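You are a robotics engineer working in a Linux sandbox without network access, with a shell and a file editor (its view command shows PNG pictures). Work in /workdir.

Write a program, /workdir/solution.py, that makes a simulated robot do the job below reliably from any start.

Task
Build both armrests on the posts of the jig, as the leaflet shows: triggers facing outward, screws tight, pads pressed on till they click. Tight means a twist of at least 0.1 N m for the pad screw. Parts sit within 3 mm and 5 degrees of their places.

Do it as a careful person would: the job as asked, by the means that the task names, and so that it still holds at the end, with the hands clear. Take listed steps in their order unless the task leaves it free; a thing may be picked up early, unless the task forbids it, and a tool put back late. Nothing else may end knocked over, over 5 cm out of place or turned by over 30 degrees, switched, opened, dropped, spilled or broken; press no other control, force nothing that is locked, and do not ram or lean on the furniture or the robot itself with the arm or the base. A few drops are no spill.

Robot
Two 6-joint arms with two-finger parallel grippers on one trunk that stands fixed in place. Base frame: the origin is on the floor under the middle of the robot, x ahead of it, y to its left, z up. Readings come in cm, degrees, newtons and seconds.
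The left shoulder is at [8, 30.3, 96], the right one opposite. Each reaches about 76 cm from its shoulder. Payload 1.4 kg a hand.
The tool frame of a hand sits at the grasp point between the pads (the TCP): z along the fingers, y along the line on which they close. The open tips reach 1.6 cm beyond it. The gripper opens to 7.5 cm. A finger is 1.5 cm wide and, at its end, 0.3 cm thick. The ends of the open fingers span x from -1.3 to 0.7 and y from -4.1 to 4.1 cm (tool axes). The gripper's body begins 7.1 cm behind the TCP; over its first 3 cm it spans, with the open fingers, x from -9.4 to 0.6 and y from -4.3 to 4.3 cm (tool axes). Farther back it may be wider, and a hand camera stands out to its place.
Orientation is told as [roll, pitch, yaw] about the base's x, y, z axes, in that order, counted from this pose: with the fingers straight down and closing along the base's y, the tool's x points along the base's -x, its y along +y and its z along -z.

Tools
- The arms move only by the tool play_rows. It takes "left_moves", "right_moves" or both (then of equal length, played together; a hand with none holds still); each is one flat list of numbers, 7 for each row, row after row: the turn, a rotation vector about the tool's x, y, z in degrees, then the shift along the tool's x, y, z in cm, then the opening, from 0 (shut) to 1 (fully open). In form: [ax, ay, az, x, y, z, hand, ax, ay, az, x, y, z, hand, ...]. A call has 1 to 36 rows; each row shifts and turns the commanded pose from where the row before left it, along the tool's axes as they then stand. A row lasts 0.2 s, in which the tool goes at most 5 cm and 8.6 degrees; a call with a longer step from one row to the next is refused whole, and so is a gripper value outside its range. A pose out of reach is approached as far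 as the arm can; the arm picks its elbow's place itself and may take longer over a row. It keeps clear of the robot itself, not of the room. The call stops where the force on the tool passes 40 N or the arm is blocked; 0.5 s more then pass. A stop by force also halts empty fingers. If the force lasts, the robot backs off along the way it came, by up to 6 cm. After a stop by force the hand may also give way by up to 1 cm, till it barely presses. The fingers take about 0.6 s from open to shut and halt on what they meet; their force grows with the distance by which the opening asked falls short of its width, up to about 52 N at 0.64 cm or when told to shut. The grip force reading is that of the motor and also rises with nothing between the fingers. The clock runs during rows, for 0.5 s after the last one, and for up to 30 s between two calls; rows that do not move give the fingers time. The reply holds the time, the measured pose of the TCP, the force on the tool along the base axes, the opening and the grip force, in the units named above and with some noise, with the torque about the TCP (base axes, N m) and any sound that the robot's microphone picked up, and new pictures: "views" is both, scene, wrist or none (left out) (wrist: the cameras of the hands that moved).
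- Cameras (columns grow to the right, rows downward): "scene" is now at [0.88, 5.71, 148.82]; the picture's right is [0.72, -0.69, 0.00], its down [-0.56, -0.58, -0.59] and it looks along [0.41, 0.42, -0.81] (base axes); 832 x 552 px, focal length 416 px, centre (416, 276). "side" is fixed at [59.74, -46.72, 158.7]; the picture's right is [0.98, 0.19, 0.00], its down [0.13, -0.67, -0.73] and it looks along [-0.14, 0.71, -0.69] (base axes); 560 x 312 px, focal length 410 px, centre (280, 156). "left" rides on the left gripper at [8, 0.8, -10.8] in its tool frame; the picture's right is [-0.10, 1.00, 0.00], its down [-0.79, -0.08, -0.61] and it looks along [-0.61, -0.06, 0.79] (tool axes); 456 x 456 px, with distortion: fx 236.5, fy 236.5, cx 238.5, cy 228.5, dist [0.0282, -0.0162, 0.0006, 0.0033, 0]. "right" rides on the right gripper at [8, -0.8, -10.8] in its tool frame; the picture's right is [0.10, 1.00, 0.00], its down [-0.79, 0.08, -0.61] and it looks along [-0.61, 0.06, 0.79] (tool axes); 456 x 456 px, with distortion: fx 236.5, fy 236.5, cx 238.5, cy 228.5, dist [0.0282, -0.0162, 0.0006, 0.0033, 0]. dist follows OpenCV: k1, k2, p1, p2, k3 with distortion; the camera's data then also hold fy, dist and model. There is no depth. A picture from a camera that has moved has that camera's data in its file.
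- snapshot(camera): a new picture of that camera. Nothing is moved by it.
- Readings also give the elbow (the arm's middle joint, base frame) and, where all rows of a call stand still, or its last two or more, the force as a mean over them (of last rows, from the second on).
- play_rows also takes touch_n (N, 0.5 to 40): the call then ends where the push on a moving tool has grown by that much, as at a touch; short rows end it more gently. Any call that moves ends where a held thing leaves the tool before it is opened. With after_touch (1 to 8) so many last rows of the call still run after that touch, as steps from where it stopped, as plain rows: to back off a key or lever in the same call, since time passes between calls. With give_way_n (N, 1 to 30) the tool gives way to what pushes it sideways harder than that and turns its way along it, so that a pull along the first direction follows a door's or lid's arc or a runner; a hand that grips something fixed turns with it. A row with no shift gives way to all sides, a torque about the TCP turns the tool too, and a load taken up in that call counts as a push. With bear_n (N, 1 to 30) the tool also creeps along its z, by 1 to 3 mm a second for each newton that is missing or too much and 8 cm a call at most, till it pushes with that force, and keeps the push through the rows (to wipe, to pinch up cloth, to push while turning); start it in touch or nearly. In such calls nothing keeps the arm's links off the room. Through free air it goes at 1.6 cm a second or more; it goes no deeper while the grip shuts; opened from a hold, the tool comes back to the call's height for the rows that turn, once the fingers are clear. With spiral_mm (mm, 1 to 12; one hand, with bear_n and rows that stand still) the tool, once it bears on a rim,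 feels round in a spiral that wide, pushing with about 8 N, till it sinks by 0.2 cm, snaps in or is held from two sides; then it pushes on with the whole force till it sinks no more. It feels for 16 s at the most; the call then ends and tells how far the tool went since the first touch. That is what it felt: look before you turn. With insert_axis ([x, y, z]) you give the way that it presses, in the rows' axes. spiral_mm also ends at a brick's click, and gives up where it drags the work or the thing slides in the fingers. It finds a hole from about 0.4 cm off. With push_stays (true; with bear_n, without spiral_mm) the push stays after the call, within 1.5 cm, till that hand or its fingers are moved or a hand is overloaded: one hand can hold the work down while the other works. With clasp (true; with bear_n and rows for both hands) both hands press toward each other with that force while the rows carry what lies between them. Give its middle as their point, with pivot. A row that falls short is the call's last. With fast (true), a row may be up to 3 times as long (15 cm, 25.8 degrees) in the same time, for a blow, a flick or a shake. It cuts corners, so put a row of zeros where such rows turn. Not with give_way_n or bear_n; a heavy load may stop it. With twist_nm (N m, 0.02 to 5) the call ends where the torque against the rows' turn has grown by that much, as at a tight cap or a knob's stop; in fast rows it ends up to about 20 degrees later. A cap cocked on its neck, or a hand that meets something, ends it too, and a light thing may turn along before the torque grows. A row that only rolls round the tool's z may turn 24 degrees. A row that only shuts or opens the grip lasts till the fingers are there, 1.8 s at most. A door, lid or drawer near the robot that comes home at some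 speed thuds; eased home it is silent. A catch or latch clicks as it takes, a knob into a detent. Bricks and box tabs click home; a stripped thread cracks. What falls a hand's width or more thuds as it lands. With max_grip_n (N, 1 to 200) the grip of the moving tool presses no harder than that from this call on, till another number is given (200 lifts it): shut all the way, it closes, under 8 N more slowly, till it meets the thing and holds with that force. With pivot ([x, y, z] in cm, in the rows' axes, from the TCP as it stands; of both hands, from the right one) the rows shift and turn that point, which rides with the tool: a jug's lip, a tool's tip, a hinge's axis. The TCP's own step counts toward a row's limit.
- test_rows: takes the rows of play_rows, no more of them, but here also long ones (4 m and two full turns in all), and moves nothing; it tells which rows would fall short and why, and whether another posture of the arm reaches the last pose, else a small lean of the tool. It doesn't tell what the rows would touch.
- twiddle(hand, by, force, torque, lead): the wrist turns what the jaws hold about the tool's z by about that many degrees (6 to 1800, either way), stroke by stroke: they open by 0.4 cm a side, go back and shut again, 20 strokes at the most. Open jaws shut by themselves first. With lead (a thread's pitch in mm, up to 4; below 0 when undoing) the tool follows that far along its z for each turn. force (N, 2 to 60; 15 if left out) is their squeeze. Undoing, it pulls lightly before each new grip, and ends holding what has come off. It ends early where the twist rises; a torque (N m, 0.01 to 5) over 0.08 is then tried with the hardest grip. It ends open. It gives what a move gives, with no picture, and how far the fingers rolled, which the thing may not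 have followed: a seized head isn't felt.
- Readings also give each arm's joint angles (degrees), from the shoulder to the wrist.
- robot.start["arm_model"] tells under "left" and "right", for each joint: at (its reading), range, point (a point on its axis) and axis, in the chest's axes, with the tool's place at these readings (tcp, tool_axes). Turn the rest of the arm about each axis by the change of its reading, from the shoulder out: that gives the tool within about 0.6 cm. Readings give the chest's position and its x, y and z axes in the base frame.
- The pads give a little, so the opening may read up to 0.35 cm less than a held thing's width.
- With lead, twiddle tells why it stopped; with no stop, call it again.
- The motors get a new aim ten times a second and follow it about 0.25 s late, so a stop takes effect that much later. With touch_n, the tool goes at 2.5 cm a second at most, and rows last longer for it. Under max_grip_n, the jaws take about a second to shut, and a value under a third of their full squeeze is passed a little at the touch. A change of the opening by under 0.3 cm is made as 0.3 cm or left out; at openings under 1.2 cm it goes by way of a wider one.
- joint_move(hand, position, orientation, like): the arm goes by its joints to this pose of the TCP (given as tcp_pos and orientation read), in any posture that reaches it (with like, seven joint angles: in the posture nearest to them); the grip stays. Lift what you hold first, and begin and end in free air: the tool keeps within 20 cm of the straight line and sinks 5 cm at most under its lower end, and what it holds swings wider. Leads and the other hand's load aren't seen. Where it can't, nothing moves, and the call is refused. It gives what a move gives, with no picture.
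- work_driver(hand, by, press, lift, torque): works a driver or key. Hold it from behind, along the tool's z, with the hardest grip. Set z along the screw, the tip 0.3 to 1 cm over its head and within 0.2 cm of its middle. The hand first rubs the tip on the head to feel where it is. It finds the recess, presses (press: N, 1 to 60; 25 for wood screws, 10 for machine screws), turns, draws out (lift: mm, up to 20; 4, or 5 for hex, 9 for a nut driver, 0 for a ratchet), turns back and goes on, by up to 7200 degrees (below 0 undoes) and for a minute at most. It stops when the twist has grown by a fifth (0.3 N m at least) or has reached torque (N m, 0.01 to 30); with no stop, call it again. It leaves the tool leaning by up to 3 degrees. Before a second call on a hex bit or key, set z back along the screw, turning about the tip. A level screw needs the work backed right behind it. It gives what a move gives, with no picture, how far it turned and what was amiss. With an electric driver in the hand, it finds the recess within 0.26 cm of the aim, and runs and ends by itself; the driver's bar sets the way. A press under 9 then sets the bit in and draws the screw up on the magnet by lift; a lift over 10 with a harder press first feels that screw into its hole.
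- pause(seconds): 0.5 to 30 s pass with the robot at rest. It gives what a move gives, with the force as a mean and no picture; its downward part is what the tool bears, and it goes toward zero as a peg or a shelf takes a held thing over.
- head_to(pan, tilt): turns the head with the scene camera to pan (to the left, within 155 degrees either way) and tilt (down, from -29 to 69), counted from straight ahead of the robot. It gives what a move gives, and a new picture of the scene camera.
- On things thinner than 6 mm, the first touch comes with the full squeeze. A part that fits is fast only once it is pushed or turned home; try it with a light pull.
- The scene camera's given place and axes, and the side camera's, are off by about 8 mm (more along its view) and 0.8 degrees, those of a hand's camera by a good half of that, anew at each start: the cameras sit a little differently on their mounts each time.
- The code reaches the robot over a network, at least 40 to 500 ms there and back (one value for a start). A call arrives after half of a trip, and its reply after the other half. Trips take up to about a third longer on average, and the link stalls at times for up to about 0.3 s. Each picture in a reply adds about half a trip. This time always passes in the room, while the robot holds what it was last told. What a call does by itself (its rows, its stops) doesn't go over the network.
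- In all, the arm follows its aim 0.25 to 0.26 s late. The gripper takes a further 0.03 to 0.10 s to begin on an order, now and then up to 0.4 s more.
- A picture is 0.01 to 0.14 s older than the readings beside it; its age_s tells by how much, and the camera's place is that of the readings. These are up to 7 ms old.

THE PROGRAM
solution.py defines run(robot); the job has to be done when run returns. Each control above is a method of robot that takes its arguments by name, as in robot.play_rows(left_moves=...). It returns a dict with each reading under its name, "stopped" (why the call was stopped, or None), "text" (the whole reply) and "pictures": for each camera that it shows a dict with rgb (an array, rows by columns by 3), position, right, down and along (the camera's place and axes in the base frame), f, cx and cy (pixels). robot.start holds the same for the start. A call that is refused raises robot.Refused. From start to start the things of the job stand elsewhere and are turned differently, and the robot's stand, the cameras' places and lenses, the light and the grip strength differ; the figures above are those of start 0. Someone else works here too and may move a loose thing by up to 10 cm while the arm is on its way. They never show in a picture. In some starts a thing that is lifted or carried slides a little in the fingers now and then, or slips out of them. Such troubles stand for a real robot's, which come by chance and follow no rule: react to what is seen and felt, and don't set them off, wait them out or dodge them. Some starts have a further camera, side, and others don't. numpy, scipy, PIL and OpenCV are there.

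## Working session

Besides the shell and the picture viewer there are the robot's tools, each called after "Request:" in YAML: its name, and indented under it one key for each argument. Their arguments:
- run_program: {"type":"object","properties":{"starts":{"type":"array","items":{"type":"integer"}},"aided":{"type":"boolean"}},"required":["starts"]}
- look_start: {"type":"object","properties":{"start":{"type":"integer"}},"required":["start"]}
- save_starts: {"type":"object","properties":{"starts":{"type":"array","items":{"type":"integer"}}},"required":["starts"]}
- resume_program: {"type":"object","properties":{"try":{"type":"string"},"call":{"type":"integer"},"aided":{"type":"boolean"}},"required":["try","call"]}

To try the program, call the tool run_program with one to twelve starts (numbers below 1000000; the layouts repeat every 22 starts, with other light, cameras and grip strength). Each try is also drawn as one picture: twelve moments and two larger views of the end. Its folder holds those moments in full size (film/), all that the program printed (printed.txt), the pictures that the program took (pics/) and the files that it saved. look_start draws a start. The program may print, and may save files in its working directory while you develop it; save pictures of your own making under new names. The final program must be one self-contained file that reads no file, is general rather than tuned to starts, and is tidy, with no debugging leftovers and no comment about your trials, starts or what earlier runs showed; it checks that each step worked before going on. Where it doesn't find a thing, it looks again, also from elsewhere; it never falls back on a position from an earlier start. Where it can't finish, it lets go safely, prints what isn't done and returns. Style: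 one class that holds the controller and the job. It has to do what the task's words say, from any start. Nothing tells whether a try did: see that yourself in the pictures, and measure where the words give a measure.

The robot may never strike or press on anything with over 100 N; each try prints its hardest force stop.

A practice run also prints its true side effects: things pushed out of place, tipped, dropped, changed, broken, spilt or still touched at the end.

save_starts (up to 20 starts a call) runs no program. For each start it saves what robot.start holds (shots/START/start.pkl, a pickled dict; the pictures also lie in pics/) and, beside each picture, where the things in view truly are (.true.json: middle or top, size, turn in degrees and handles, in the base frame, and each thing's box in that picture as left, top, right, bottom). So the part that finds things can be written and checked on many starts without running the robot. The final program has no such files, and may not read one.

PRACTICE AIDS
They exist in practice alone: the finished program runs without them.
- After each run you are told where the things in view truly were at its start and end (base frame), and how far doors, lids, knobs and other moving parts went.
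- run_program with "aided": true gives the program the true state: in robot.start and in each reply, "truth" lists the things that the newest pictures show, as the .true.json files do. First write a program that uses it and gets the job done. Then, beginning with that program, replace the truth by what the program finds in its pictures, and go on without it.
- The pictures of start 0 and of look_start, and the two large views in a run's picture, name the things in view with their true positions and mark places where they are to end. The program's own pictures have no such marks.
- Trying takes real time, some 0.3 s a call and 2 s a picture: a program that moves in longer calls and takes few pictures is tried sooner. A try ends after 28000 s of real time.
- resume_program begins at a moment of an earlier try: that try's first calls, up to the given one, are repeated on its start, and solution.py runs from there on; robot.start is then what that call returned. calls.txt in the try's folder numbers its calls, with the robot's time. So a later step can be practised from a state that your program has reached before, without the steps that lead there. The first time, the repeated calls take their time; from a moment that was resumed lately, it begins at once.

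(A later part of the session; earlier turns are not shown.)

```bash
cd /workdir; python - <<'E'
p='src/d_look.py';s=open(p).read()
s=s[:s.index("    def head_view")]
s=s.replace("""            parts += [hand] + [body(kind, pose) for kind, pose in zip(('upper arm', 'forearm', 'wrist'), poses)]
            parts += [body(kind, np.diag([1, side, 1, 1]) @ shift(y=arm.width / 2), hand)
                      for kind in ('finger', 'finger base') for side in (1, -1)]
            parts += [body('camera', np.eye(4), hand)]
""","""            parts += [hand, body('camera', np.eye(4), hand)] + finger_bodies(hand, arm.width)
            parts += [body(kind, pose) for kind, pose in zip(('upper arm', 'forearm', 'wrist'), poses)]
""")
s=s.replace("view.hand, view.hands, view.arm, view.read, view.slack = hand, hands, arm, arm.read, arm.slack","view.hand, view.hands, view.arm = hand, hands, arm")
s=s.replace("sigma=arm.doubt)","sigma=HAND_DOUBT)")
open(p,'w').write(s)
p='src/c_motion.py';s=open(p).read()
s=s.replace("""opening=min(robot.start[name + '_opening'], FULL_OPENING), doubt=None)""","""opening=min(robot.start[name + '_opening'], FULL_OPENING), load=0.0)""")
s=s.replace("""            arm.aim = arm.read.copy()
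            arm.mount = inv(""","""            arm.aim, arm.usual_base = arm.read.copy(), arm.base
            arm.mount = arm.given_mount = inv(""")
s=s.replace("""            aims.append(last - arm.offset + np.where(way == 0, -arm.slack, way * (arm.play + arm.backlash)))
""","""            aims.append(last - arm.offset + np.where(way == 0, -arm.slack, way * (arm.play + arm.backlash)))
            if arm.held:
                aims[-1] += self.lead(arm, last, apply(arm.grip, PARTS[arm.held.kind].middle), [0, 0, PARTS[arm.held.kind].weight])
""")
s=s.replace("    def drive(self, arm","""    def lead(self, arm, q, point, force):
        \"\"\"How far the command has to lie beyond the joints for a point of the tool to exert a force.\"\"\"
        return joint_torques(arm, q, point, force) / STIFFNESS

    def drive(self, arm""")
s=s.replace(", load=0.0)",")")
s=s.replace("""        goal = inverse(arm, goal) if goal.ndim == 2 else goal
""","""        arm.base = arm.usual_base
        goal = inverse(arm, goal) if goal.ndim == 2 else goal
""")
open(p,'w').write(s)
p='src/b3_vision.py';s=open(p).read()
s=s.replace("def picture_pose(picture):","""def finger_bodies(hand, opening):
    return [body(kind, np.diag([1, side, 1, 1]) @ shift(y=opening / 2), hand) for kind in ('finger', 'finger base') for side in (1, -1)]


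def picture_pose(picture):""")
s=s.replace("    return Record(kind=kind, pose=pose, parent=parent, sigma=sigma, step=np.zeros(6))","    return Body(kind=kind, pose=pose, parent=parent, sigma=sigma, step=np.zeros(6), loose=False)")
s=s.replace("Body(kind","Record(kind")
open(p,'w').write(s)
p='src/a_geo.py';s=open(p).read()
s=s.replace("FRICTION_PLAY =","HAND_DOUBT = [0.12, 0.12, 0.12, 0.25, 0.25, 0.25]\nFRICTION_PLAY =")
s=s.replace("from types import SimpleNamespace as Record\n","")
s=s.replace("X, Y, Z = range(3)\nTABLE = 74.0\n","""X, Y, Z = range(3)
TABLE = 74.0
""")
s=s.replace("# ---------------------------------------------------------------- poses (cm",'''
class Record:
    """Named values; two records are equal only if they are the same one."""

    def __init__(self, **values):
        vars(self).update(values)


# ---------------------------------------------------------------- poses (cm''')
open(p,'w').write(s)
p='src/b1_shapes.py';s=open(p).read()
s=s[:s.index("def grasp_set")]+'''# Of each part: how many there are, its middle, its weight (N), the height over its seat at which it can first touch,
# the squeeze for it (N), and from how far a hand's camera sees it best.
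PARTS = {
    'column': Record(count=2, middle=[0, 0, 5], weight=0.8, entry=6.0, squeeze=200, distance=25),
    'trigger': Record(count=2, middle=[0, 0, 0.7], weight=0, entry=1.6, squeeze=30, distance=19),
    'spring': Record(count=2, middle=[0, 0, 0.9], weight=0, entry=1.3, squeeze=20, distance=19),
    'plate': Record(count=2, middle=[0, 0, 0.3], weight=0.6, entry=0.7, squeeze=40, distance=22),
    'screw': Record(count=4, middle=[0, 0, -0.4], weight=0, entry=1.4, squeeze=30, distance=18),
    'pad': Record(count=2, middle=[0, 0, 1.3], weight=1.0, entry=1.2, squeeze=40, distance=28),
    'driver': Record(count=1, middle=[0, 0, 15], weight=4.0, entry=6.5, squeeze=200, distance=26),
}


def grasp_set(kind):
    """Tool poses in the frame of a part, with the width that the fingers meet, a cost, and how far over its seat they let go."""
    tilts = np.arange(-32, 51, 4.0)
    if kind == 'column':
        found = [(pinch(0, y, 6.3, heading, tilt), 3.8, 0.2 * (y * heading > 0), 0)
                 for y in (-2, 2) for heading in (90, -90) for tilt in tilts]
    elif kind == 'trigger':
        found = [(pinch(0, 0, 0.95, heading, tilt), 4.9, 0, 0.8) for heading in (90, -90) for tilt in tilts]
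    elif kind == 'spring':
        found = [(pinch(0, 0, 1.1, heading, tilt), 1.2, 0, 0.4) for heading in range(0, 360, 15) for tilt in tilts[::2]]
    elif kind == 'plate':
        found = [(pinch(0, y, 0.2, heading, tilt), 4.0, 0.3 * abs(y), 0)
                 for y in (-2, 0, 2) for heading in (90, -90) for tilt in tilts]
    elif kind == 'pad':
        found = [(pinch(0, y, 0.8, heading, tilt), 5.6, 0.3 * abs(y), 0)
                 for y in (-3, 0, 3) for heading in (90, -90) for tilt in tilts]
    elif kind == 'screw':
        head = apply(SCREW_LYING, [0, 0, 0.16])[0]
        found = [(inv(SCREW_LYING) @ pinch(head + 0.1 * np.cos(np.radians(heading)) * np.sin(np.radians(tilt)), 0, 0.06, heading, tilt), 0.95, 0, 0.9)
                 for heading in (0, 180) for tilt in np.arange(-48, 43, 3.0)]
    else:
        found = [(pinch(0, 0, low, 0, tilt), 4.2, 0.2 * (low - 11.2) + 0.03 * abs(tilt - 52), 0)
                 for low in (11.7, 13.7) for tilt in np.arange(44, 77, 4.0)]
    poses, widths, costs, releases = map(np.array, zip(*found))
    return Record(poses=poses, widths=widths, costs=costs, releases=releases)
'''
open(p,'w').write(s)
E
cat >> src/d_look.py <<'E'
    def head_view(self, pan, tilt):
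        picture = self.call('head_to', pan=float(pan), tilt=float(tilt))['pictures']['scene']
        return make_view(picture, body('block', picture_pose(picture)), self.robot_bodies()[1])

    def viewpoints(self, arm, points, near, far, gap=2.0, count=3000):
        """Joint angles from which the hand's camera has the points in free view, and the directions from them to the camera."""
        random, target = self.random.uniform, np.mean(points, axis=0)
        outward = np.degrees(np.arctan2(target[1] - 30 * arm.side, target[0] - 6))
        tools = (rot(Z, outward + random(-50, 50, count)) @ rot(Y, random(-85, 30, count)) @ rot(X, random(-45, 45, count))
                 @ FINGERS_DOWN @ rot(Z, random(-110, 110, count)))
        rays = unit(np.c_[random(-0.25, 0.25, count), random(-0.5, -0.3, count), np.ones(count)]) * random(near, far, (count, 1))
        cameras = tools @ arm.mount
        tools[:, :3, 3] = target - cameras[:, :3, 3] - (cameras[:, :3, :3] @ rays[..., None])[..., 0]
        q = inverse(arm, tools)
        q = q[joint_room(q) > 2]
        eyes = (forward(arm, q) @ arm.mount)[:, :3, 3]
        hands, parts = self.robot_bodies()
        partner = [(part, 0.2) for part in parts if hands[self.other(arm).name] in lineage(part)]
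        for point in points:
            free = ~hidden(eyes, point, partner + [(thing, -0.05) for thing in self.things if thing.kind not in SHINY])
            q, eyes = q[free], eyes[free]
        q, eyes = q[:450], eyes[:450]
        gaps = [self.clearance(arm, q[k:k + 150], max(arm.width, arm.opening)) for k in range(0, len(q), 150)]
        free = np.concatenate(gaps + [[]]) > gap
        return q[free], eyes[free] - target

    def go_and_look(self, arm, goal):
        self.travel(arm, goal, hold=3, views='wrist')
        return self.views(arm)[0]

    def trust(self, arm, hand):
        """Till its next long move, reckon the arm's pose from where a fit has found its hand."""
        arm.base = world(hand) @ inv(hand.pose) @ arm.base

    def park(self, *arms):
        for arm in arms:
            if abs(self.joints(arm) - PARKED).max() > 8:
                self.travel(arm, PARKED)

    # ------------------------------------------------------------ the bench

    def find_jig(self, view):
        """The jig in a picture, starting from its red clamp; None if it isn't there."""
        best, least = None, 0.6
        for spots in patches(view, (view.colour[..., 0] > 0.7) & (view.colour[..., 1] > -0.2), 40, TABLE + 2.5):
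            centre = spots.mean(0)
            _, spread, axes = np.linalg.svd(spots - centre, full_matrices=False)
            length, width = spread[:2] * np.sqrt(12 / len(spots))
            if 5 < length < 12 and 1.5 < width < 4.5 and norm(centre[:2]) < 95:
                ahead = axes[0] * np.sign(axes[0] @ centre)
                jig = body('jig', flat(*centre[:2], np.degrees(np.arctan2(ahead[1], ahead[0]))), sigma=[2, 2, 2, 3, 3, 6])
                seen, share = fit([(view, jig)], [jig], (10, 8, 6, 4, 3, 2, 2), 6)[0]
                if seen > 150 and share > least:
                    best, least = jig, share
        return best

    def set_up(self):
        """Find the jig and the driver, and note what stands round the working area."""
        self.things = [zone(np.eye(4), (10, 100, -100, 100, 0, TABLE + 10))]
        self.park(*self.arms.values())
        pan, tilt = self.robot.start['head pan, tilt']
        for turn in (0, 25, -25, 50, -50):
            view = self.head_view(pan + turn, tilt)
            jig = self.find_jig(view)
            if jig:
                break
        else:
            raise Trouble('the jig was not found')
        eye, seen = world(view.camera)[:3, 3], world(jig)
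        centre = eye + (seen[:3, 3] - eye) * (TABLE - eye[2]) / (seen[2, 3] - eye[2])
        self.jig = body('jig', flat(*centre[:2], yaw_of(seen)))
        self.things += [self.jig, zone(self.jig.pose, *SURROUNDINGS)]
        self.find_driver()
        self.calibrate()
        del self.things[0]

    def overview(self):
        """The head camera's view of the working area, set true by the jig."""
        self.park(*self.arms.values())
        x, y = self.jig.pose[:2, 3]
        view = self.head_view(np.degrees(np.arctan2(y, x)) + self.random.uniform(-6, 6), 55)
        view.camera.sigma = 0.8
        fit([(view, self.jig)], self.things, (8, 6, 4, 3, 2, 2), 8)
        accept(view.camera)
        view.camera.sigma = None
        return view

    def find_driver(self):
        for _ in range(3):
            view = self.overview()
            for spots in patches(view, (view.colour[..., 1] > 0.55) & (view.colour[..., 0] < 0), 150, TABLE + 17.5):
                if norm(spots.mean(0) - self.jig.pose[:3, 3]) < 45:
                    foot = body('block', flat(*spots.mean(0)[:2], yaw_of(self.jig.pose)), sigma=[2, 2, 0.05, 0.1, 0.1, 2])
                    pair = [body('driver', DRIVER_STOWED, foot), body('holder', np.eye(4), foot)]
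                    if fit([(view, item) for item in pair], pair, (8, 6, 4, 3, 2, 2), 5)[:, 1].min() > 0.6:
                        self.driver, self.holder = (body(item.kind, world(item)) for item in pair)
                        self.things += [self.driver, self.holder]
                        return
        raise Trouble('the electric driver was not found')

    # ------------------------------------------------------------ calibration

    def calibrate(self):
        """Learn where the arms and their cameras truly are, from pictures of the jig and of the fingers."""
        records, guess = [], np.zeros(len(CALIBRATION_DOUBT))
        for arm in self.arms.values():
            self.park(self.other(arm))
            options, rays = self.viewpoints(arm, [apply(self.jig.pose, [-3, 0, 3])], 22, 40, 3)
            rays, novelty, taken, fingers = unit(rays), 0, 0, []
            camera = body('block', arm.given_mount, sigma=[0.3, 0.3, 0.6, 0.3, 0.3, 0.3])
            for opening in (7.5, 6, 4.5, 3.2) * 4:
                k = np.argmax((novelty if taken else rays[:, 2]) - 0.0015 * norm(options - self.joints(arm)))
                change = np.minimum(norm(rays - rays[k]), 0.6) + 0.003 * np.minimum(norm(options - options[k]), 100)
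                novelty = np.minimum(novelty, change) if taken else change
                arm.opening = opening
                view = self.go_and_look(arm, inverse(arm, forward(Record(side=arm.side, base=arm.base), options[k])))
                if len(fingers) < 8:
                    own = Record(**{**vars(view), 'camera': camera, 'robot_parts': finger_bodies(None, arm.width)})
                    fingers += [(own, finger) for finger in own.robot_parts[:2]]
                    fit(fingers, [], (8, 6, 4, 3, 2, 2) if len(fingers) == 2 else (3, 2, 2), 8 * (len(fingers) == 2))
                    arm.given_mount = world(camera)
                jig = self.sight_jig(view)
                if jig:
                    records.append(Record(arm=arm, read=arm.read, slack=arm.slack / arm.backlash.clip(1e-6), seen=inv(world(view.camera)) @ world(jig),
                                          weight=np.linalg.cholesky(np.linalg.inv(jig.covariance + np.diag(VIEW_NOISE) ** 2)).T))
                    guess = self.solve_calibration(records, guess)
                    taken += 1
                else:
                    rays[k, 2] = -9
                if taken == 10:
                    break
            if taken < 5:
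                raise Trouble('the %s camera could not be calibrated' % arm.name)

    def sight_jig(self, view):
        """The jig as a hand's camera sees it, though the camera's pose be some degrees off; None if it can't be made out."""
        clamp, nudge = apply(self.jig.pose, [0, 0, 2.3]), np.zeros(3)
        red = patches(view, (view.colour[..., 0] > 0.7) & (view.colour[..., 1] > -0.2), 150, clamp[2])
        red = [spots for spots in red if norm(spots.mean(0) - clamp) < 7]
        if red:
            nudge = np.vstack(red).mean(0) - clamp
        for offset, turn, slide in ((0, 0, 8), (1, 0, 10), (1, 4, 10), (1, -4, 10), (1, 0, 20), (1, 8, 14), (1, -8, 14)):
            jig = body('jig', shift(*offset * nudge) @ self.jig.pose @ rot(Z, turn), sigma=[2, 2, 2, 4, 4, 4])
            seen, share = fit([(view, jig)], [jig], (10, 8, 6, 4, 3, 2, 2), slide)[0]
            if seen > 150 and share > 0.72:
                return jig
        return None

    def solve_calibration(self, records, guess):
        """Fit joint offsets, shoulders and camera mounts so that all sightings put the jig in one place."""
        def models(x):
            away = self.jig.pose @ inv(self.jig.pose @ flat(*x[:3], 0))
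            for arm, p in zip(self.arms.values(), x[3:].reshape(2, -1)):
                yield arm, Record(side=arm.side, offset=p[:6], base=away @ arm.nominal.base @ from_step(SHOULDER_SAG + p[6:12]),
                                  mount=arm.given_mount @ from_step(p[12:18]), backlash=BACKLASH + [p[18], 0, 0, 0, 0, 0])

        def misses(x):
            found = [x / CALIBRATION_DOUBT]
            for arm, model in models(x):
                own = [(r.read + model.offset + r.slack * model.backlash, r.seen, r.weight) for r in records if r.arm is arm]
                if own:
                    q, seen, weights = map(np.array, zip(*own))
                    found.append((weights @ to_step(inv(self.jig.pose) @ forward(model, q) @ model.mount @ seen)[..., None]).ravel())
            return np.concatenate(found)

        best = least_squares(misses, guess, loss='soft_l1', f_scale=2, x_scale=CALIBRATION_DOUBT, max_nfev=15).x
        for arm, model in models(best):
            vars(arm).update(vars(model), usual_base=model.base, backlash=abs(model.backlash))
        return best

    # ------------------------------------------------------------ loose parts

    def loose(self, kind):
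        return [thing for thing in self.things if thing.kind == kind and thing.loose]

    def take_stock(self, view, centre, reach):
        """Bring the list of loose parts up to date with what a view shows round a place."""
        view.hand.sigma = None
        eye = world(view.camera)[:3, 3]
        earlier = [thing for thing in self.things if thing.loose and norm(thing.pose[:2, 3] - centre[:2]) < reach]
        known = [thing for thing in self.things if thing not in earlier]
        for kind in LOOKS:
            for score, pose in detect(view, kind, known, centre, reach, 4 + 4 * (kind in SHINY), 9):
                distance = norm(pose[:3, 3] - eye)
                place = apply(inv(self.jig.pose), pose[:3, 3])
                if not (WORKING_AREA[0] < place[:2]).all() or not (place[:2] < WORKING_AREA[1]).all():
                    continue
                if kind in SHINY and distance > 32:
                    good = score > (0.15 if kind == 'screw' else 0.25)
                elif score > 0.25:
                    pose, share = recognise(view, kind, pose, known)
                    good = share > 0.68 and score + share > 1.15
                else:
                    good = False
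                if good:
                    twin = min((t for t in earlier if t.kind == kind), key=lambda t: norm(t.pose[:2, 3] - pose[:2, 3]), default=None)
                    if twin is None or norm(twin.pose[:2, 3] - pose[:2, 3]) > 1.8:
                        twin = body(kind, pose)
                        twin.loose, twin.distance = True, np.inf
                        self.things.append(twin)
                    else:
                        earlier.remove(twin)
                    if distance < max(twin.distance, PARTS[kind].distance + 6):
                        twin.pose, twin.distance, twin.score = pose, distance, score
                    known.append(twin)
                    if kind not in SHINY or distance < 32:
                        twin.view = view
        blockers = [(item, 0.5) for item in known + view.robot_parts]
        for thing in earlier:
            middle = apply(thing.pose, [PARTS[thing.kind].middle])
            uv = project(view, middle)[0]
            in_view = (uv > 30).all() and (uv < np.array(view.rgb.shape[1::-1]) - 30).all() and not hidden(middle, eye, blockers)[0]
            if in_view and norm(middle[0] - eye) < (max(thing.distance + 10, 32) if thing.kind in SHINY else 150):
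                self.things.remove(thing)
        view.hand.sigma = HAND_DOUBT

    def survey(self):
        view = self.overview()
        view.hand = Record()
        self.take_stock(view, apply(self.jig.pose, [-5, 0, 0]), 55)

    def examine(self, place, distance):
        """Look down on a place from close by, and take stock there."""
        for extra in (0, 7, 15):
            options = []
            for arm in self.arms.values():
                if not arm.held:
                    q, rays = self.viewpoints(arm, [place], distance - 3 + extra, distance + 3 + extra)
                    merits = np.minimum(unit(rays)[:, 2], 0.93) + 0.1 * np.sign(place[1]) * arm.side - 0.0007 * norm(q - self.joints(arm))
                    options += [(merit + self.random.uniform(0, 0.05), arm, goal) for merit, goal in zip(merits, q)]
            if options and (max(options, key=first)[0] > 0.5 or extra == 15):
                _, arm, goal = max(options, key=first)
                self.park(self.other(arm))
                arm.opening = FULL_OPENING
                view = self.go_and_look(arm, goal)
                self.take_stock(view, place, 13)
                return view
        return None
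E
cat >> src/b4_detect.py <<'E'


def patches(view, mask, least, height):
    """For each patch of at least so many pixels in a mask, where its rays meet a level plane."""
    _, labels, stats, _ = cv2.connectedComponentsWithStats(mask.astype(np.uint8))
    return [on_plane(view, np.argwhere(labels == k)[:, ::-1], height) for k in np.nonzero(stats[1:, 4] >= least)[0] + 1]


def zone(pose, *boxes):
    """Room that the arms keep out of."""
    item = body('block', pose)
    item.boxes = boxes
    return item
E
python - <<'E'
p='/workdir/src/a_geo.py';s=open(p).read()
s=s.replace("HAND_DOUBT =","""PARKED = np.array([-115, 12, 72, 62, 90, 0.0])
BACKLASH = np.array([0.14, 0.02, 0, 0, 0.01, 0.05])
SHOULDER_SAG = np.array([0, 0, -0.15, 0, -0.55, 0])
VIEW_NOISE = [0.06, 0.06, 0.06, 0.14, 0.14, 0.14]
# Place of the jig, then for each arm: joint offsets, shoulder pose, camera mount, backlash of the first joint.
CALIBRATION_DOUBT = np.r_[2, 2, 1, np.tile([1.5, 0.5, 0.7, 2.7, 1.7, 2, 0.2, 0.2, 0.3, 0.4, 0.4, 0.05,
                                            0.06, 0.04, 0.04, 0.1, 0.18, 0.1, 0.07], 2)]
HAND_DOUBT =""")
open(p,'w').write(s)
p='/workdir/src/c_motion.py';s=open(p).read()
s=s.replace("backlash=np.array([0.14, 0.02, 0, 0, 0.01, 0.05])","backlash=BACKLASH")
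open(p,'w').write(s)
p='/workdir/src/b1_shapes.py';s=open(p).read()
s=s.replace("def box_beads(","""# In the frame of the jig: where parts may lie, and the leaflet, the wall and the next bench.
WORKING_AREA = np.array([[-40, -52], [22, 56]])
SURROUNDINGS = [(16, 40, -8, 45, 0, 28), (25, 40, -100, 100, 0, 60), (-60, 40, 58, 100, 0, 24)]
DRIVER_STOWED = shift(z=0.6)


def box_beads(""")
open(p,'w').write(s)
E
cat > t33.py <<'E'
from t30 import *
for n in RUNS:
    R=Replay(RUNS[n]);v=R.view(R.M[2][0],'scene');j=R.find_jig(v)
    J=true_jig(n,CAL[n]['J']);eye=world(v.camera)[:3,3]
    sp=[(len(s),apply(inv(J),s.mean(0)).round(1)[:2].tolist()) for s in patches(v,(v.colour[...,1]>.55)&(v.colour[...,0]<0),150,TABLE+17.5)]
    P=[t['centre'] for m in R.M[:3] for t in R.L[m[0]][2]['truth'] if KIND.get(t['name']) in LOOKS];P=apply(inv(J),P)
    print(n,j is not None,sp,P.min(0)[:2],P.max(0)[:2])
E
python t33.py
```

```text
0 True [(972, [11.4, -14.2])] [-24.04 -37.83] [10.89 43.98]
1 True [(934, [12.2, -15.8])] [-23.  -38.6] [ 8.6 43.8]
10 True [(1128, [15.0, -16.8])] [-31.5 -36.3] [13.  41.6]
11 True [(1019, [13.8, -14.4])] [-25.2 -39.3] [ 2.9 42.1]
12 True [(796, [13.2, -15.7])] [-30.  -38.3] [10.7 46.4]
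2 True [(802, [14.9, -16.4])] [-24.  -36.5] [ 9.4 42.5]
4 True [(1100, [17.0, -16.0])] [-25.  -37.7] [ 1.9 44. ]
5 True [(641, [15.3, -15.9])] [-22.6 -40.1] [ 9.6 42.8]
6 True [(905, [15.5, -15.9])] [-23.5 -39. ] [ 9.5 42.2]
7 True [(769, [15.4, -15.8])] [-27.  -36.9] [ 1.4 44.2]
8 True [(766, [13.2, -15.8])] [-27.5 -38.8] [ 5.8 32.9]
13 True [(674, [13.4, -15.6])] [-22.9 -35.5] [-1.4 41.9]
14 True [(766, [13.3, -16.7])] [-24.1 -38.8] [10.8 47.9]
15 True [(924, [12.9, -14.8])] [-27.1 -37. ] [ 4.1 42.2]
16 True [(1032, [13.9, -16.4])] [-27.2 -37. ] [10.3 31.5]
18 True [(519, [14.6, -15.2])] [-22.06 -37.69] [ 8.34 43.27]
19 True [(870, [14.3, -16.4])] [-22.7 -42.3] [10.8 42.9]
20 True [(643, [15.4, -16.2])] [-32.6 -36.1] [ 2.4 47.8]
21 True [(973, [14.0, -15.1])] [-26.8 -38.3] [ 9.7 43. ]
```

```bash
cd /workdir; cat > src/e_plan.py <<'E'

    # ------------------------------------------------------------ choosing grasps

    def grasp_costs(self, arm, thing, poses, grasps, rise, lifts=0):
        """The cost of each grasp (columns) with the thing at each pose (rows); infinite where it is impossible."""
        tools = shift(z=lifts + 0 * grasps.widths) @ (poses[:, None] @ grasps.poses)
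        low, high = inverse(arm, tools), inverse(arm, shift(z=rise) @ tools)
        room = np.minimum(joint_room(low), joint_room(high))
        costs = np.full(room.shape, np.inf)
        for width in set(grasps.widths):
            rows, columns = np.nonzero((room > 0) & (grasps.widths == width))
            for k in range(0, len(rows), 150):
                at = rows[k:k + 150], columns[k:k + 150]
                gap = self.clearance(arm, low[at], width + 0.9, [thing], table=False, load=False, partner=False)
                tips = apply(tools[at], FINGER[:, :3])[..., 2].min(-1) - TABLE
                tilt = np.degrees(np.arccos(-tools[at][:, 2, 2]))
                cost = (0.08 * np.maximum(12 - room[at], 0) + 1.5 * np.maximum(0.9 - gap, 0)
                        + 0.02 * np.maximum(tilt - 25, 0) + 0.003 * abs(low[at][:, 5]))
                costs[at] = np.where((gap > 0.12) & (tips > 0.03), cost, np.inf)
        return costs

    def staging_poses(self, thing):
        """Poses on free parts of the table where a thing can be put down to be gripped anew."""
        rest = RESTS[thing.kind][0][0]
        yaws = [0] if thing.kind == 'spring' else np.arange(0, 360, 15 if thing.kind == 'screw' else 30)
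        spheres, boxes = box_beads(BOXES[thing.kind]), self.obstacles([thing])
        spots = []
        for x, y in itertools.product(np.arange(-32, -4, 4), np.arange(-28, 29, 4)):
            spot = apply(self.jig.pose, [x, y, 0])
            poses = flat(spot[0], spot[1], np.array(yaws)) @ rest
            gaps = box_gap(place_beads(poses, spheres), *boxes)
            if spot[0] > 26 and gaps.max() > 2.5:
                spots.append((min(gaps.mean(), 5), spot, poses[gaps > 2.5]))
        chosen = []
        for _, spot, poses in sorted(spots, key=first, reverse=True):
            if all(norm(spot - taken) > 7 for taken, _ in chosen):
                chosen.append((spot, poses))
        return np.concatenate([poses for _, poses in chosen])

    def choose_move(self, thing, seats):
        """The first carry of the cheapest way to one of the seats: arm, grasp, and the seat or a pose on the table."""
        grasps, arms = grasp_set(thing.kind), list(self.arms.values())

        def table(poses, *rise):
            return np.hstack([self.grasp_costs(arm, thing, poses, grasps, *rise) + grasps.costs / 2 for arm in arms])

        targets = [seat.host.pose @ seat.offset for seat in seats]
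        picks, puts = table(thing.pose[None], 4)[0], table(np.array(targets), PARTS[thing.kind].entry + 1.5, grasps.releases)
        options = picks + 2 * puts
        if options.min() > 2 * puts.min() + 3:
            stages = self.staging_poses(thing)
            staged = table(stages, 4)
            onward = (staged + 2 * puts.min(0)).min(1)
            onward = np.minimum(onward, 3 + (staged + (staged + onward[:, None]).min(0)).min(1))
            options = np.vstack([options, picks + staged + onward[:, None] + 2])
            targets += list(stages)
        if not np.isfinite(options.min()):
            raise Trouble('no grasp brings the %s to its place' % thing.kind)
        target, column = np.unravel_index(options.argmin(), options.shape)
        arm, k = divmod(column, len(grasps.poses))
        return Record(arm=arms[arm], grasp=grasps.poses[k], width=grasps.widths[k], release=grasps.releases[k],
                      target=targets[target], seat=seats[target] if target < len(seats) else None, cost=options.min())
E
cat > src/f_job.py <<'E'

    # ------------------------------------------------------------ handling parts

    def find(self, kind):
        """A loose part of this kind, just seen from close by."""
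        for attempt in range(8):
            if not self.loose(kind):
                self.survey()
            if self.loose(kind):
                guess = max(self.loose(kind), key=lambda thing: thing.score)
                place = apply(guess.pose, PARTS[kind].middle)
                view = self.examine(place + [0, 0, 3.5 * (kind == 'column')], PARTS[kind].distance)
                seen = [thing for thing in self.loose(kind) if getattr(thing, 'view', None) is view]
                if seen:
                    return min(seen, key=lambda thing: norm(thing.pose[:3, 3] - place))
                if guess in self.things:
                    self.things.remove(guess)
        raise Trouble('no %s was found' % kind)

    def pick(self, thing, move):
        arm, kind = move.arm, thing.kind
        self.park(self.other(arm))
        above = inverse(arm, shift(z=4) @ thing.pose @ move.grasp)
        arm.opening = next((opening for opening in (7.5, 6, 4.5, 3) if opening > move.width + 0.9
                            and self.clearance(arm, above, opening) > 1), move.width + 0.9)
        view = self.go_and_look(arm, above)
        part = resting(kind, thing.pose, 0.3, 3)
        others = [t for t in self.things if t is not thing] + [part]
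        thing.view.hand.step = np.zeros(6)
        seen, share = fit([(thing.view, part), (view, part)], others, (4, 3, 2, 2), 4)[1]
        self.note('pre-grasp', seen, share, part.parent.step, view.hand.step, pictures=[(thing.view, [part]), (view, [part])])
        if share < 0.5:
            raise Trouble('the %s is no longer where it was' % kind)
        thing.pose = world(part)
        self.trust(arm, view.hand)
        goal = thing.pose @ move.grasp
        self.jaws(arm, move.width + 0.9)
        self.line(arm, shift(z=0.5) @ goal)
        self.settle(arm, goal)
        miss = to_step(inv(self.tool(arm)) @ goal)
        self.jaws(arm, 0, PARTS[kind].squeeze)
        arm.held, arm.grip = thing, from_step(miss * [1, 0, 1, 0, 1, 0]) @ inv(move.grasp)
        self.note('gripped', miss, arm.width, self.reply[arm.name + '_grasp_force'])
        self.line(arm, shift(z=4) @ goal, learn=0)
        self.check_grip(arm, move.width)

    def check_grip(self, arm, width):
        if abs(arm.width - width + 0.1) > 0.4:
            raise Trouble('the %s is not in the fingers' % arm.held.kind)

    def release(self, arm, way):
        """Open the fingers a little and draw the hand back."""
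        arm.held = None
        self.jaws(arm, arm.width + 0.9)
        self.line(arm, shift(*way) @ self.tool(arm), learn=0, hold=2)

    def put_down(self, arm, pose):
        goal = pose @ inv(arm.grip)
        self.travel(arm, shift(z=3) @ goal)
        self.line(arm, shift(z=0.4) @ goal)
        self.settle(arm, shift(z=0.15) @ goal, tolerance=(0.2, 0.2, 0.1, 1, 1, 1))
        self.line(arm, shift(z=-0.1) @ goal, learn=0)
        arm.held.pose = pose
        self.release(arm, [0, 0, 4])

    def post_observer(self, arm, points):
        """Bring the other hand's camera to where it sees the points across the view of this hand's camera."""
        observer = self.other(arm)
        own = unit((self.tool(arm) @ arm.mount)[:3, 3] - np.mean(points, axis=0))
        observer.opening = FULL_OPENING
        for near, far, wanted in ((14, 22, points), (20, 32, points), (14, 32, points[:1])):
            q, rays = self.viewpoints(observer, wanted, near, far)
            merits = norm(np.cross(unit(rays), own)) - 0.02 * norm(rays) - 1.5 * np.maximum(abs(unit(rays)[:, 2] - 0.5) - 0.2, 0)
            if len(q) > 3:
                self.travel(observer, q[merits.argmax()])
                return

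    def measure(self, arm, host):
        """Find from both hands' cameras how the held part sits in the fingers, and where the hand is against the host."""
        views = self.views(arm, self.other(arm))
        hand = views[0].hand
        held = loosened(arm.held.kind, arm.grip, GRIP_DOUBT, shift(0.1, 0, 1.1), hand)
        fixed = [thing for thing in self.things if not thing.loose and thing.kind in ('jig', 'column', 'trigger', 'plate')]
        bodies = [thing if thing is self.jig else loosened(thing.kind, thing.pose, SEAT_DOUBT, thing.pose @ shift(*PARTS[thing.kind].middle))
                  for thing in fixed]
        fingers = [part for part in views[1].robot_parts if part.kind == 'finger' and part.parent is hand]
        others = bodies + [held] + [thing for thing in self.things if thing not in fixed + [arm.held]]
        scene = [(view, item) for view in views for item in bodies] + [(views[1], finger) for finger in fingers]
        fit(scene, others, (4, 3), 2)
        results = fit([(view, held) for view in views] + scene, others, (4, 3, 2, 2), 3)
        self.note('measured', results[:2], held.parent.step, hand.step, views[1].hand.step, bodies[fixed.index(host)].parent and bodies[fixed.index(host)].parent.step,
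                  pictures=[(view, bodies + [held] + fingers) for view in views])
        for thing, item in zip(fixed, bodies):
            thing.pose = world(item)
        arm.grip = inv(world(hand)) @ world(held)
        for view in views:
            self.trust(view.arm, view.hand)
        arm.held.pose = world(held)

    def insert(self, arm, move):
        part, seat = PARTS[arm.held.kind], move.seat

        def goal(height):
            return seat.host.pose @ shift(z=height) @ seat.offset @ inv(arm.grip)

        self.travel(arm, goal(part.entry + 1.5))
        self.check_grip(arm, move.width)
        self.post_observer(arm, apply(arm.held.pose, part.marks))
        self.measure(arm, seat.host)
        for height in (0.5, 0.2, 0.2, 0.2):
            self.settle(arm, goal(part.entry + height), apply(arm.grip, part.marks[0]))
            self.measure(arm, seat.host)
            miss = to_step(inv(seat.host.pose @ seat.offset) @ arm.held.pose)
            self.note('hover', miss)
            if height < 0.3 and norm(apply(from_step(miss), part.marks[0])[:2] - part.marks[0][:2]) < 0.06:
                break
        self.line(arm, goal(move.release - 0.2), step=0.3, learn=0, hold=2)
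        self.note('lowered', to_step(inv(seat.host.pose @ seat.offset) @ arm.held.pose))
        thing = arm.held
        self.release(arm, [0, 0, 3.5])
        thing.pose, thing.loose = seat.host.pose @ seat.offset, False

    def inspect(self, thing, arm):
        """How far a part lies from where it belongs, and how well it is seen there."""
        views = self.views(arm, self.other(arm))
        part = loosened(thing.kind, thing.pose, [0.3, 0.3, 0.5, 4, 4, 4], thing.pose @ shift(*PARTS[thing.kind].middle))
        fixed = [t for t in self.things if not t.loose and t.kind in ('jig', 'column', 'trigger', 'plate') and t is not thing]
        others = [part] + [t for t in self.things if t is not thing]
        results = fit([(view, item) for item in [part] + fixed for view in views], others, (5, 4, 3, 2, 2), 3)
        self.note('inspected', results[:2], part.parent.step, pictures=[(view, [part]) for view in views])
        thing.pose = world(part)
        return part.parent.step

    def mount(self, kind, seats):
        """Bring a loose part of this kind to one of the seats; returns the part and its seat."""
        for attempt in range(4):
            thing = self.find(kind)
            move = self.choose_move(thing, seats)
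            self.note('move', kind, move.arm.name, move.cost, move.seat is not None, inverse(move.arm, thing.pose @ move.grasp), inverse(move.arm, move.target @ move.grasp))
            self.pick(thing, move)
            if move.seat is None:
                self.put_down(move.arm, move.target)
                continue
            self.insert(move.arm, move)
            self.inspect(thing, move.arm)
            return thing, move.seat
        raise Trouble('a %s could not be mounted' % kind)

    def seats(self, kind, post):
        if kind == 'column':
            offsets = [shift(0, 7 * post.side, 3.5) @ rot(Z, 90 * post.side)]
        elif kind == 'trigger':
            offsets = [shift(1.35, 0, 6.8)]
        elif kind == 'spring':
            offsets = [shift(z=7.1)]
        elif kind == 'plate':
            offsets = [shift(z=8.4) @ rot(Z, yaw) for yaw in (0, 180)]
        elif kind == 'screw':
            offsets = [shift(0, post.hole, 8.6) @ rot(Z, yaw) for yaw in range(0, 360, 10)]
        else:
            offsets = [shift(z=8.6) @ rot(Z, yaw) for yaw in (0, 180)]
        return [Record(post=post, host=self.jig if kind == 'column' else post.parts['column'], offset=offset) for offset in offsets]
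E
python - <<'E'
p='/workdir/src/a_geo.py';s=open(p).read()
s=s.replace("FRICTION_PLAY =","GRIP_DOUBT = [0.15, 0.04, 0.15, 0.7, 3, 0.7]\nSEAT_DOUBT = [0.05, 0.05, 0.05, 0.4, 0.4, 0.4]\nFRICTION_PLAY =")
open(p,'w').write(s)
p='/workdir/src/b1_shapes.py';s=open(p).read()
for k,m in (('column','[[0, 0, 0], [0, 0, 3]]'),('trigger','[[-1.35, 0, 0], [1.5, 0, 0.7]]'),('spring','[[0, 0, 0], [0, 0, 0.5]]'),('plate','[[0, 0, 0.2], [0, 3.6, 0.3], [0, -3.6, 0.3]]'),('screw','[[0, 0, -1.4], [0, 0, -0.8]]'),('pad','[[0, 0, 0]]'),('driver','[[0, 0, 0], [0, 0, 4]]')):
    i=s.index("    '%s': Record(count"%k);j=s.index("),\n",i);s=s[:j]+", marks=%s"%m+s[j:]
open(p,'w').write(s)
E
cat > devb.py <<'E'
import pickle,sys,glob,os,traceback,time
SRC=''.join(open(f).read() for f in sorted(glob.glob('/workdir/src/*.py')))
open('/tmp/SRC.py','w').write(SRC)
exec(compile(SRC,'/tmp/SRC.py','exec'))
np.set_printoptions(precision=2,suppress=True,linewidth=220)
KIND={'arm column':'column','height trigger':'trigger','trigger spring':'spring','pad plate':'plate','pad screw':'screw','arm pad':'pad','electric cross screwdriver':'driver'}
def overlay(view,items,others=None,box=None,sc=2,gam=.75):
    rgb=np.clip(view.rgb,0,255)
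    if box is None: box=(0,0,rgb.shape[1],rgb.shape[0])
    x0,y0,x1,y1=box
    im=cv2.warpAffine(rgb,np.array([[sc,0,-x0*sc],[0,sc,-y0*sc]],float),(int((x1-x0)*sc),int((y1-y0)*sc)),flags=cv2.INTER_CUBIC)
    im=(255*(np.clip(im[...,::-1],0,255)/255.)**gam).astype(np.uint8).copy()
    for it in items:
        p,n,uv,_=outline_points(view,it,items if others is None else others)
        for u,nn in zip((uv-[x0,y0])*sc,n): cv2.circle(im,tuple(int(x) for x in np.round(u*16)),10,(255,255,0),-1,cv2.LINE_AA,4)
    return im
def around(view,p,half): 
    u=project(view,np.array(p,float));return (u[0]-half,u[1]-half,u[0]+half,u[1]+half)
def fmt(a):
    if isinstance(a,np.ndarray): return '['+' '.join('%.2f'%x if abs(x)<10 else '%.0f'%x for x in a.ravel())+']'
    return '%.2f'%a if isinstance(a,(float,np.floating)) else str(a)
class Dev(ArmrestBuilder):
    def __init__(s,robot,state=None):
        s.log=[('start',{},dict(robot.start),{})];s.marks=[];s.out=open('notes.txt','w',buffering=1);s.t0=time.time()
        if state is None: s.n=0;super().__init__(robot)
        else: vars(s).update(pickle.load(open(state,'rb')));s.robot=robot;s.reply=robot.start;s.log*=s.n+1
    def checkpoint(s,tag):
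        pickle.dump({k:v for k,v in vars(s).items() if k not in('robot','log','marks','out','t0','reply')},open('state_%s.pkl'%tag,'wb'));s.note('CHECKPOINT',tag,'t=%.0f real=%.0f'%(s.reply['time_s'],time.time()-s.t0))
    def note(s,*a,pictures=()):
        print(s.n,*map(fmt,a),file=s.out)
        for k,(v,items) in enumerate(pictures):
            it=[i for i in items if i.kind not in('jig','finger')][-1] if any(i.kind not in('jig','finger') for i in items) else items[0]
            c=apply(world(it),PARTS[it.kind].marks[0] if it.kind in PARTS else [0,0,0]);half=dict(pad=170,plate=130,column=130,driver=90,trigger=70).get(it.kind,48)
            cv2.imwrite('o%03d_%s_%d.jpg'%(s.n,a[0].split()[0],k),overlay(v,items,box=around(v,c,half),sc=230/half,gam=.7),[1,92])
    def call(s,control,**k):
        d=super().call(control,**k);s.n+=1
        s.log.append((control,k,dict(d),{h:dict(q=s.joints(a),aim=a.aim.copy(),read=a.read.copy(),slack=a.slack.copy(),width=a.width,mount=a.mount,held=a.held and a.held.kind,grip=a.grip,base=a.base,offset=a.offset) for h,a in s.arms.items()}))
        extra=[l for l in d['text'].split('\n') if 'sound' in l.lower() or 'click' in l.lower() or 'heard' in l.lower()]
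        if d.get('stopped') or extra: s.note('!! stopped',d.get('stopped'),extra)
        return d
    def play(s,arm,aims,**k):
        d=super().play(arm,aims,**k);s.log[-1][3][arm.name]['aim']=arm.aim.copy();return d
    def mark(s,*tag): s.marks.append((len(s.log)-1,*tag))
    def save(s): pickle.dump(s.log,open('log.pkl','wb'));s.note('END t=%.0f real=%.0f cpu=%.0f'%(s.reply['time_s'],time.time()-s.t0,time.process_time()))
    def tell(s,kind,near,cam='scene'):
        d=s.call('snapshot',camera=cam)
        T=[t for t in d.get('truth',[]) if KIND.get(t['name'])==kind and norm(np.array(t['centre'][:2])-near[:2])<9]
        s.note('TRUTH',kind,[(t['centre'],t['yaw'],t['tilt'],{k:v for k,v in t.items() if k not in('name','centre','size','yaw','tilt','foot_top_z')}) for t in T]);return T
E
cat > dv.py <<'E'
from devb import *
from vis0 import tile
E
cat > ov.py <<'E'
import sys,glob,cv2
from vis0 import tile
# ov.py run cols pattern...
run=sorted(glob.glob('runs/%s*'%sys.argv[1]))[-1];F=[f for p in sys.argv[3:] for f in sorted(glob.glob(f'{run}/o{p}*.jpg'))]
tile([cv2.imread(f) for f in F],int(sys.argv[2]),labels=[f.split('/')[-1][1:-4] for f in F])
E
cat > x5.py <<'E'
from devb import *
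def run(robot):
    D=Dev(robot)
    try:
        D.set_up();D.note('jig',D.jig.pose[:3,3],yaw_of(D.jig.pose),*[a.offset for a in D.arms.values()]);D.survey()
        D.note('stock',[(t.kind,fmt(t.pose[:2,3])) for t in D.things if t.loose])
        D.posts=[Record(side=s,parts={}) for s in (1,-1)];D.checkpoint('setup')
        for kind in ('column','trigger'):
            for k in range(2):
                thing,seat=D.mount(kind,[s for p in D.posts if kind not in p.parts for s in D.seats(kind,p)]);seat.post.parts[kind]=thing
                D.tell(kind,thing.pose[:3,3],'left');D.checkpoint(kind+str(k))
    except Exception: D.note(traceback.format_exc())
    finally: D.save()
E
sed -i 's/from x3 import/from x5 import/' solution.py; cat solution.py; python -c "import x5"
```

```text
import sys;sys.path.insert(0,'/workdir')
from x5 import run
```

Request:
run_program:
  starts: [14]
  aided: true

```text
start 14: the program ran to its end; ended at 214 s after 77 calls; force stops 0; side effects: none; picture: runs/021_start14/film.png
truly, at the start (base frame, cm): arm column middle [54.2, 31.7, 78.2], turned -125.0 degrees; height trigger middle [42.3, 20.0, 74.8], turned -30.0 degrees; trigger spring middle [31.6, 13.2, 74.9], turned 105.0 degrees; pad plate middle [57.7, 21.4, 74.5], turned -102.0 degrees; arm column middle [57.4, -16.2, 78.2], turned 69.0 degrees; height trigger middle [43.8, -16.8, 74.8], turned 89.0 degrees; trigger spring middle [41.7, -26.1, 74.9], turned -49.0 degrees; pad plate middle [54.7, -25.4, 74.5], turned -86.0 degrees; pad screw middle [66.5, 13.4, 74.4], turned -91.0 degrees; pad screw middle [43.6, 14.0, 74.4], turned 78.0 degrees; arm pad middle [55.8, 49.9, 75.4], turned -115.0 degrees; pad screw middle [38.6, -12.0,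 74.4], turned -152.0 degrees; arm pad middle [40.0, -36.8, 75.4], turned 82.0 degrees; short gas lift middle [36.6, 76.5, 84.1], turned -90.0 degrees; edge strip middle [54.1, -44.0, 74.4], turned -90.0 degrees; back slat middle [55.6, -49.0, 75.4], turned 0.0 degrees
truly, at the end (base frame, cm): arm column middle [61.9, -10.4, 78.5], turned 179.0 degrees; height trigger middle [42.3, 20.0, 74.8], turned -30.0 degrees; trigger spring middle [31.6, 13.2, 74.9], turned 105.0 degrees; pad plate middle [57.7, 21.4, 74.5], turned -102.0 degrees; arm column middle [54.4, -20.6, 76.5], turned 94.0 degrees; height trigger middle [43.8, -16.8, 74.8], turned 89.0 degrees; trigger spring middle [41.7, -26.1, 74.9], turned -49.0 degrees; pad plate middle [54.7, -25.4, 74.5], turned -86.0 degrees; pad screw middle [66.5, 13.4, 74.4], turned -91.0 degrees; arm pad middle [55.8, 49.9, 75.4], turned -115.0 degrees; arm pad middle [40.0, -36.8, 75.4], turned 82.0 degrees
truly, parts that move: way bar (green end pushed in: it drives in; red: o slides from -5 (shut) to 5 (open) mm: 5 at the start, 5 to 5 on the way, 5 at the end; electric cross screwdriver shaft turns from 0 (shut) to 360 (open) degrees: 0 at the start, 0 to 0 on the way, 0 at the end
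```

```bash
cd /workdir; cat runs/021_start14/notes.txt
```

```text
26 jig [54 1.26 74] 0.19 [0.52 0.17 0.07 -0.25 -0.12 -0.59] [-1.02 0.56 0.17 1.74 -1.12 -0.57]
28 stock [('pad', '[54 49]'), ('pad', '[39 -38]'), ('column', '[53 31]'), ('column', '[54 -16]'), ('plate', '[56 21]'), ('plate', '[54 -26]'), ('trigger', '[41 19]'), ('trigger', '[43 -18]'), ('screw', '[42 13]'), ('screw', '[38 -13]'), ('screw', '[66 13]'), ('spring', '[30 12]'), ('spring', '[41 -27]'), ('spring', '[76 -4.16]'), ('spring', '[70 37]'), ('spring', '[67 -50]'), ('spring', '[42 -50]')]
28 CHECKPOINT setup t=107 real=89
29 move column left 1.22 True [-10 33 106 11 63 -37] [42 56 55 37 115 34]
30 pre-grasp 192.00 0.90 [-0.11 0.06 0.01 0.13 -0.05 -0.22] [-0.08 0.02 0.01 0.17 -0.17 -0.34]
39 gripped [-0.06 0.04 -0.05 0.31 -0.31 -0.07] 3.76 51.80
44 measured [178 0.91 163 0.87] [-0.02 -0.08 -0.01 -0.47 0.15 -0.41] [-0.00 -0.08 0.01 0.38 0.16 0.35] [-0.05 0.04 0.12 0.05 -0.28 0.24] None
52 measured [178 0.88 160 0.48] [0.00 -0.00 -0.03 0.08 -0.22 -0.04] [-0.13 0.31 0.20 -0.28 0.13 -0.23] [0.07 -0.13 0.15 -0.34 -0.16 -0.14] None
52 hover [-0.28 0.33 6.88 0.20 0.47 0.98]
60 measured [181 0.91 164 0.85] [-0.02 -0.02 0.05 -0.11 0.34 0.43] [0.10 -0.06 -0.01 0.01 -0.10 0.13] [-0.07 0.13 -0.16 0.34 0.20 0.23] None
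60 hover [-0.04 -0.00 6.01 -0.64 -0.02 -0.76]
61 lowered [1.78 3.59 6.04 8.39 -4.45 1.09]
65 inspected [177 0.23 171 0.35] [-0.15 0.02 0.13 -0.38 3.12 1.21]
66 TRUTH column []
66 CHECKPOINT column0 t=162 real=148
77 Traceback (most recent call last):
  File "/workdir/x5.py", line 10, in run
    thing,seat=D.mount(kind,[s for p in D.posts if kind not in p.parts for s in D.seats(kind,p)]);seat.post.parts[kind]=thing
               ~~~~~~~^^^^^^^^^^^^^^^^^^^^^^^^^^^^^^^^^^^^^^^^^^^^^^^^^^^^^^^^^^^^^^^^^^^^^^^^^^^
  File "/tmp/SRC.py", line 1409, in mount
    thing = self.find(kind)
  File "/tmp/SRC.py", line 1290, in find
    raise Trouble('no %s was found' % kind)
devb.Trouble: no column was found

77 END t=214 real=212 cpu=38
```

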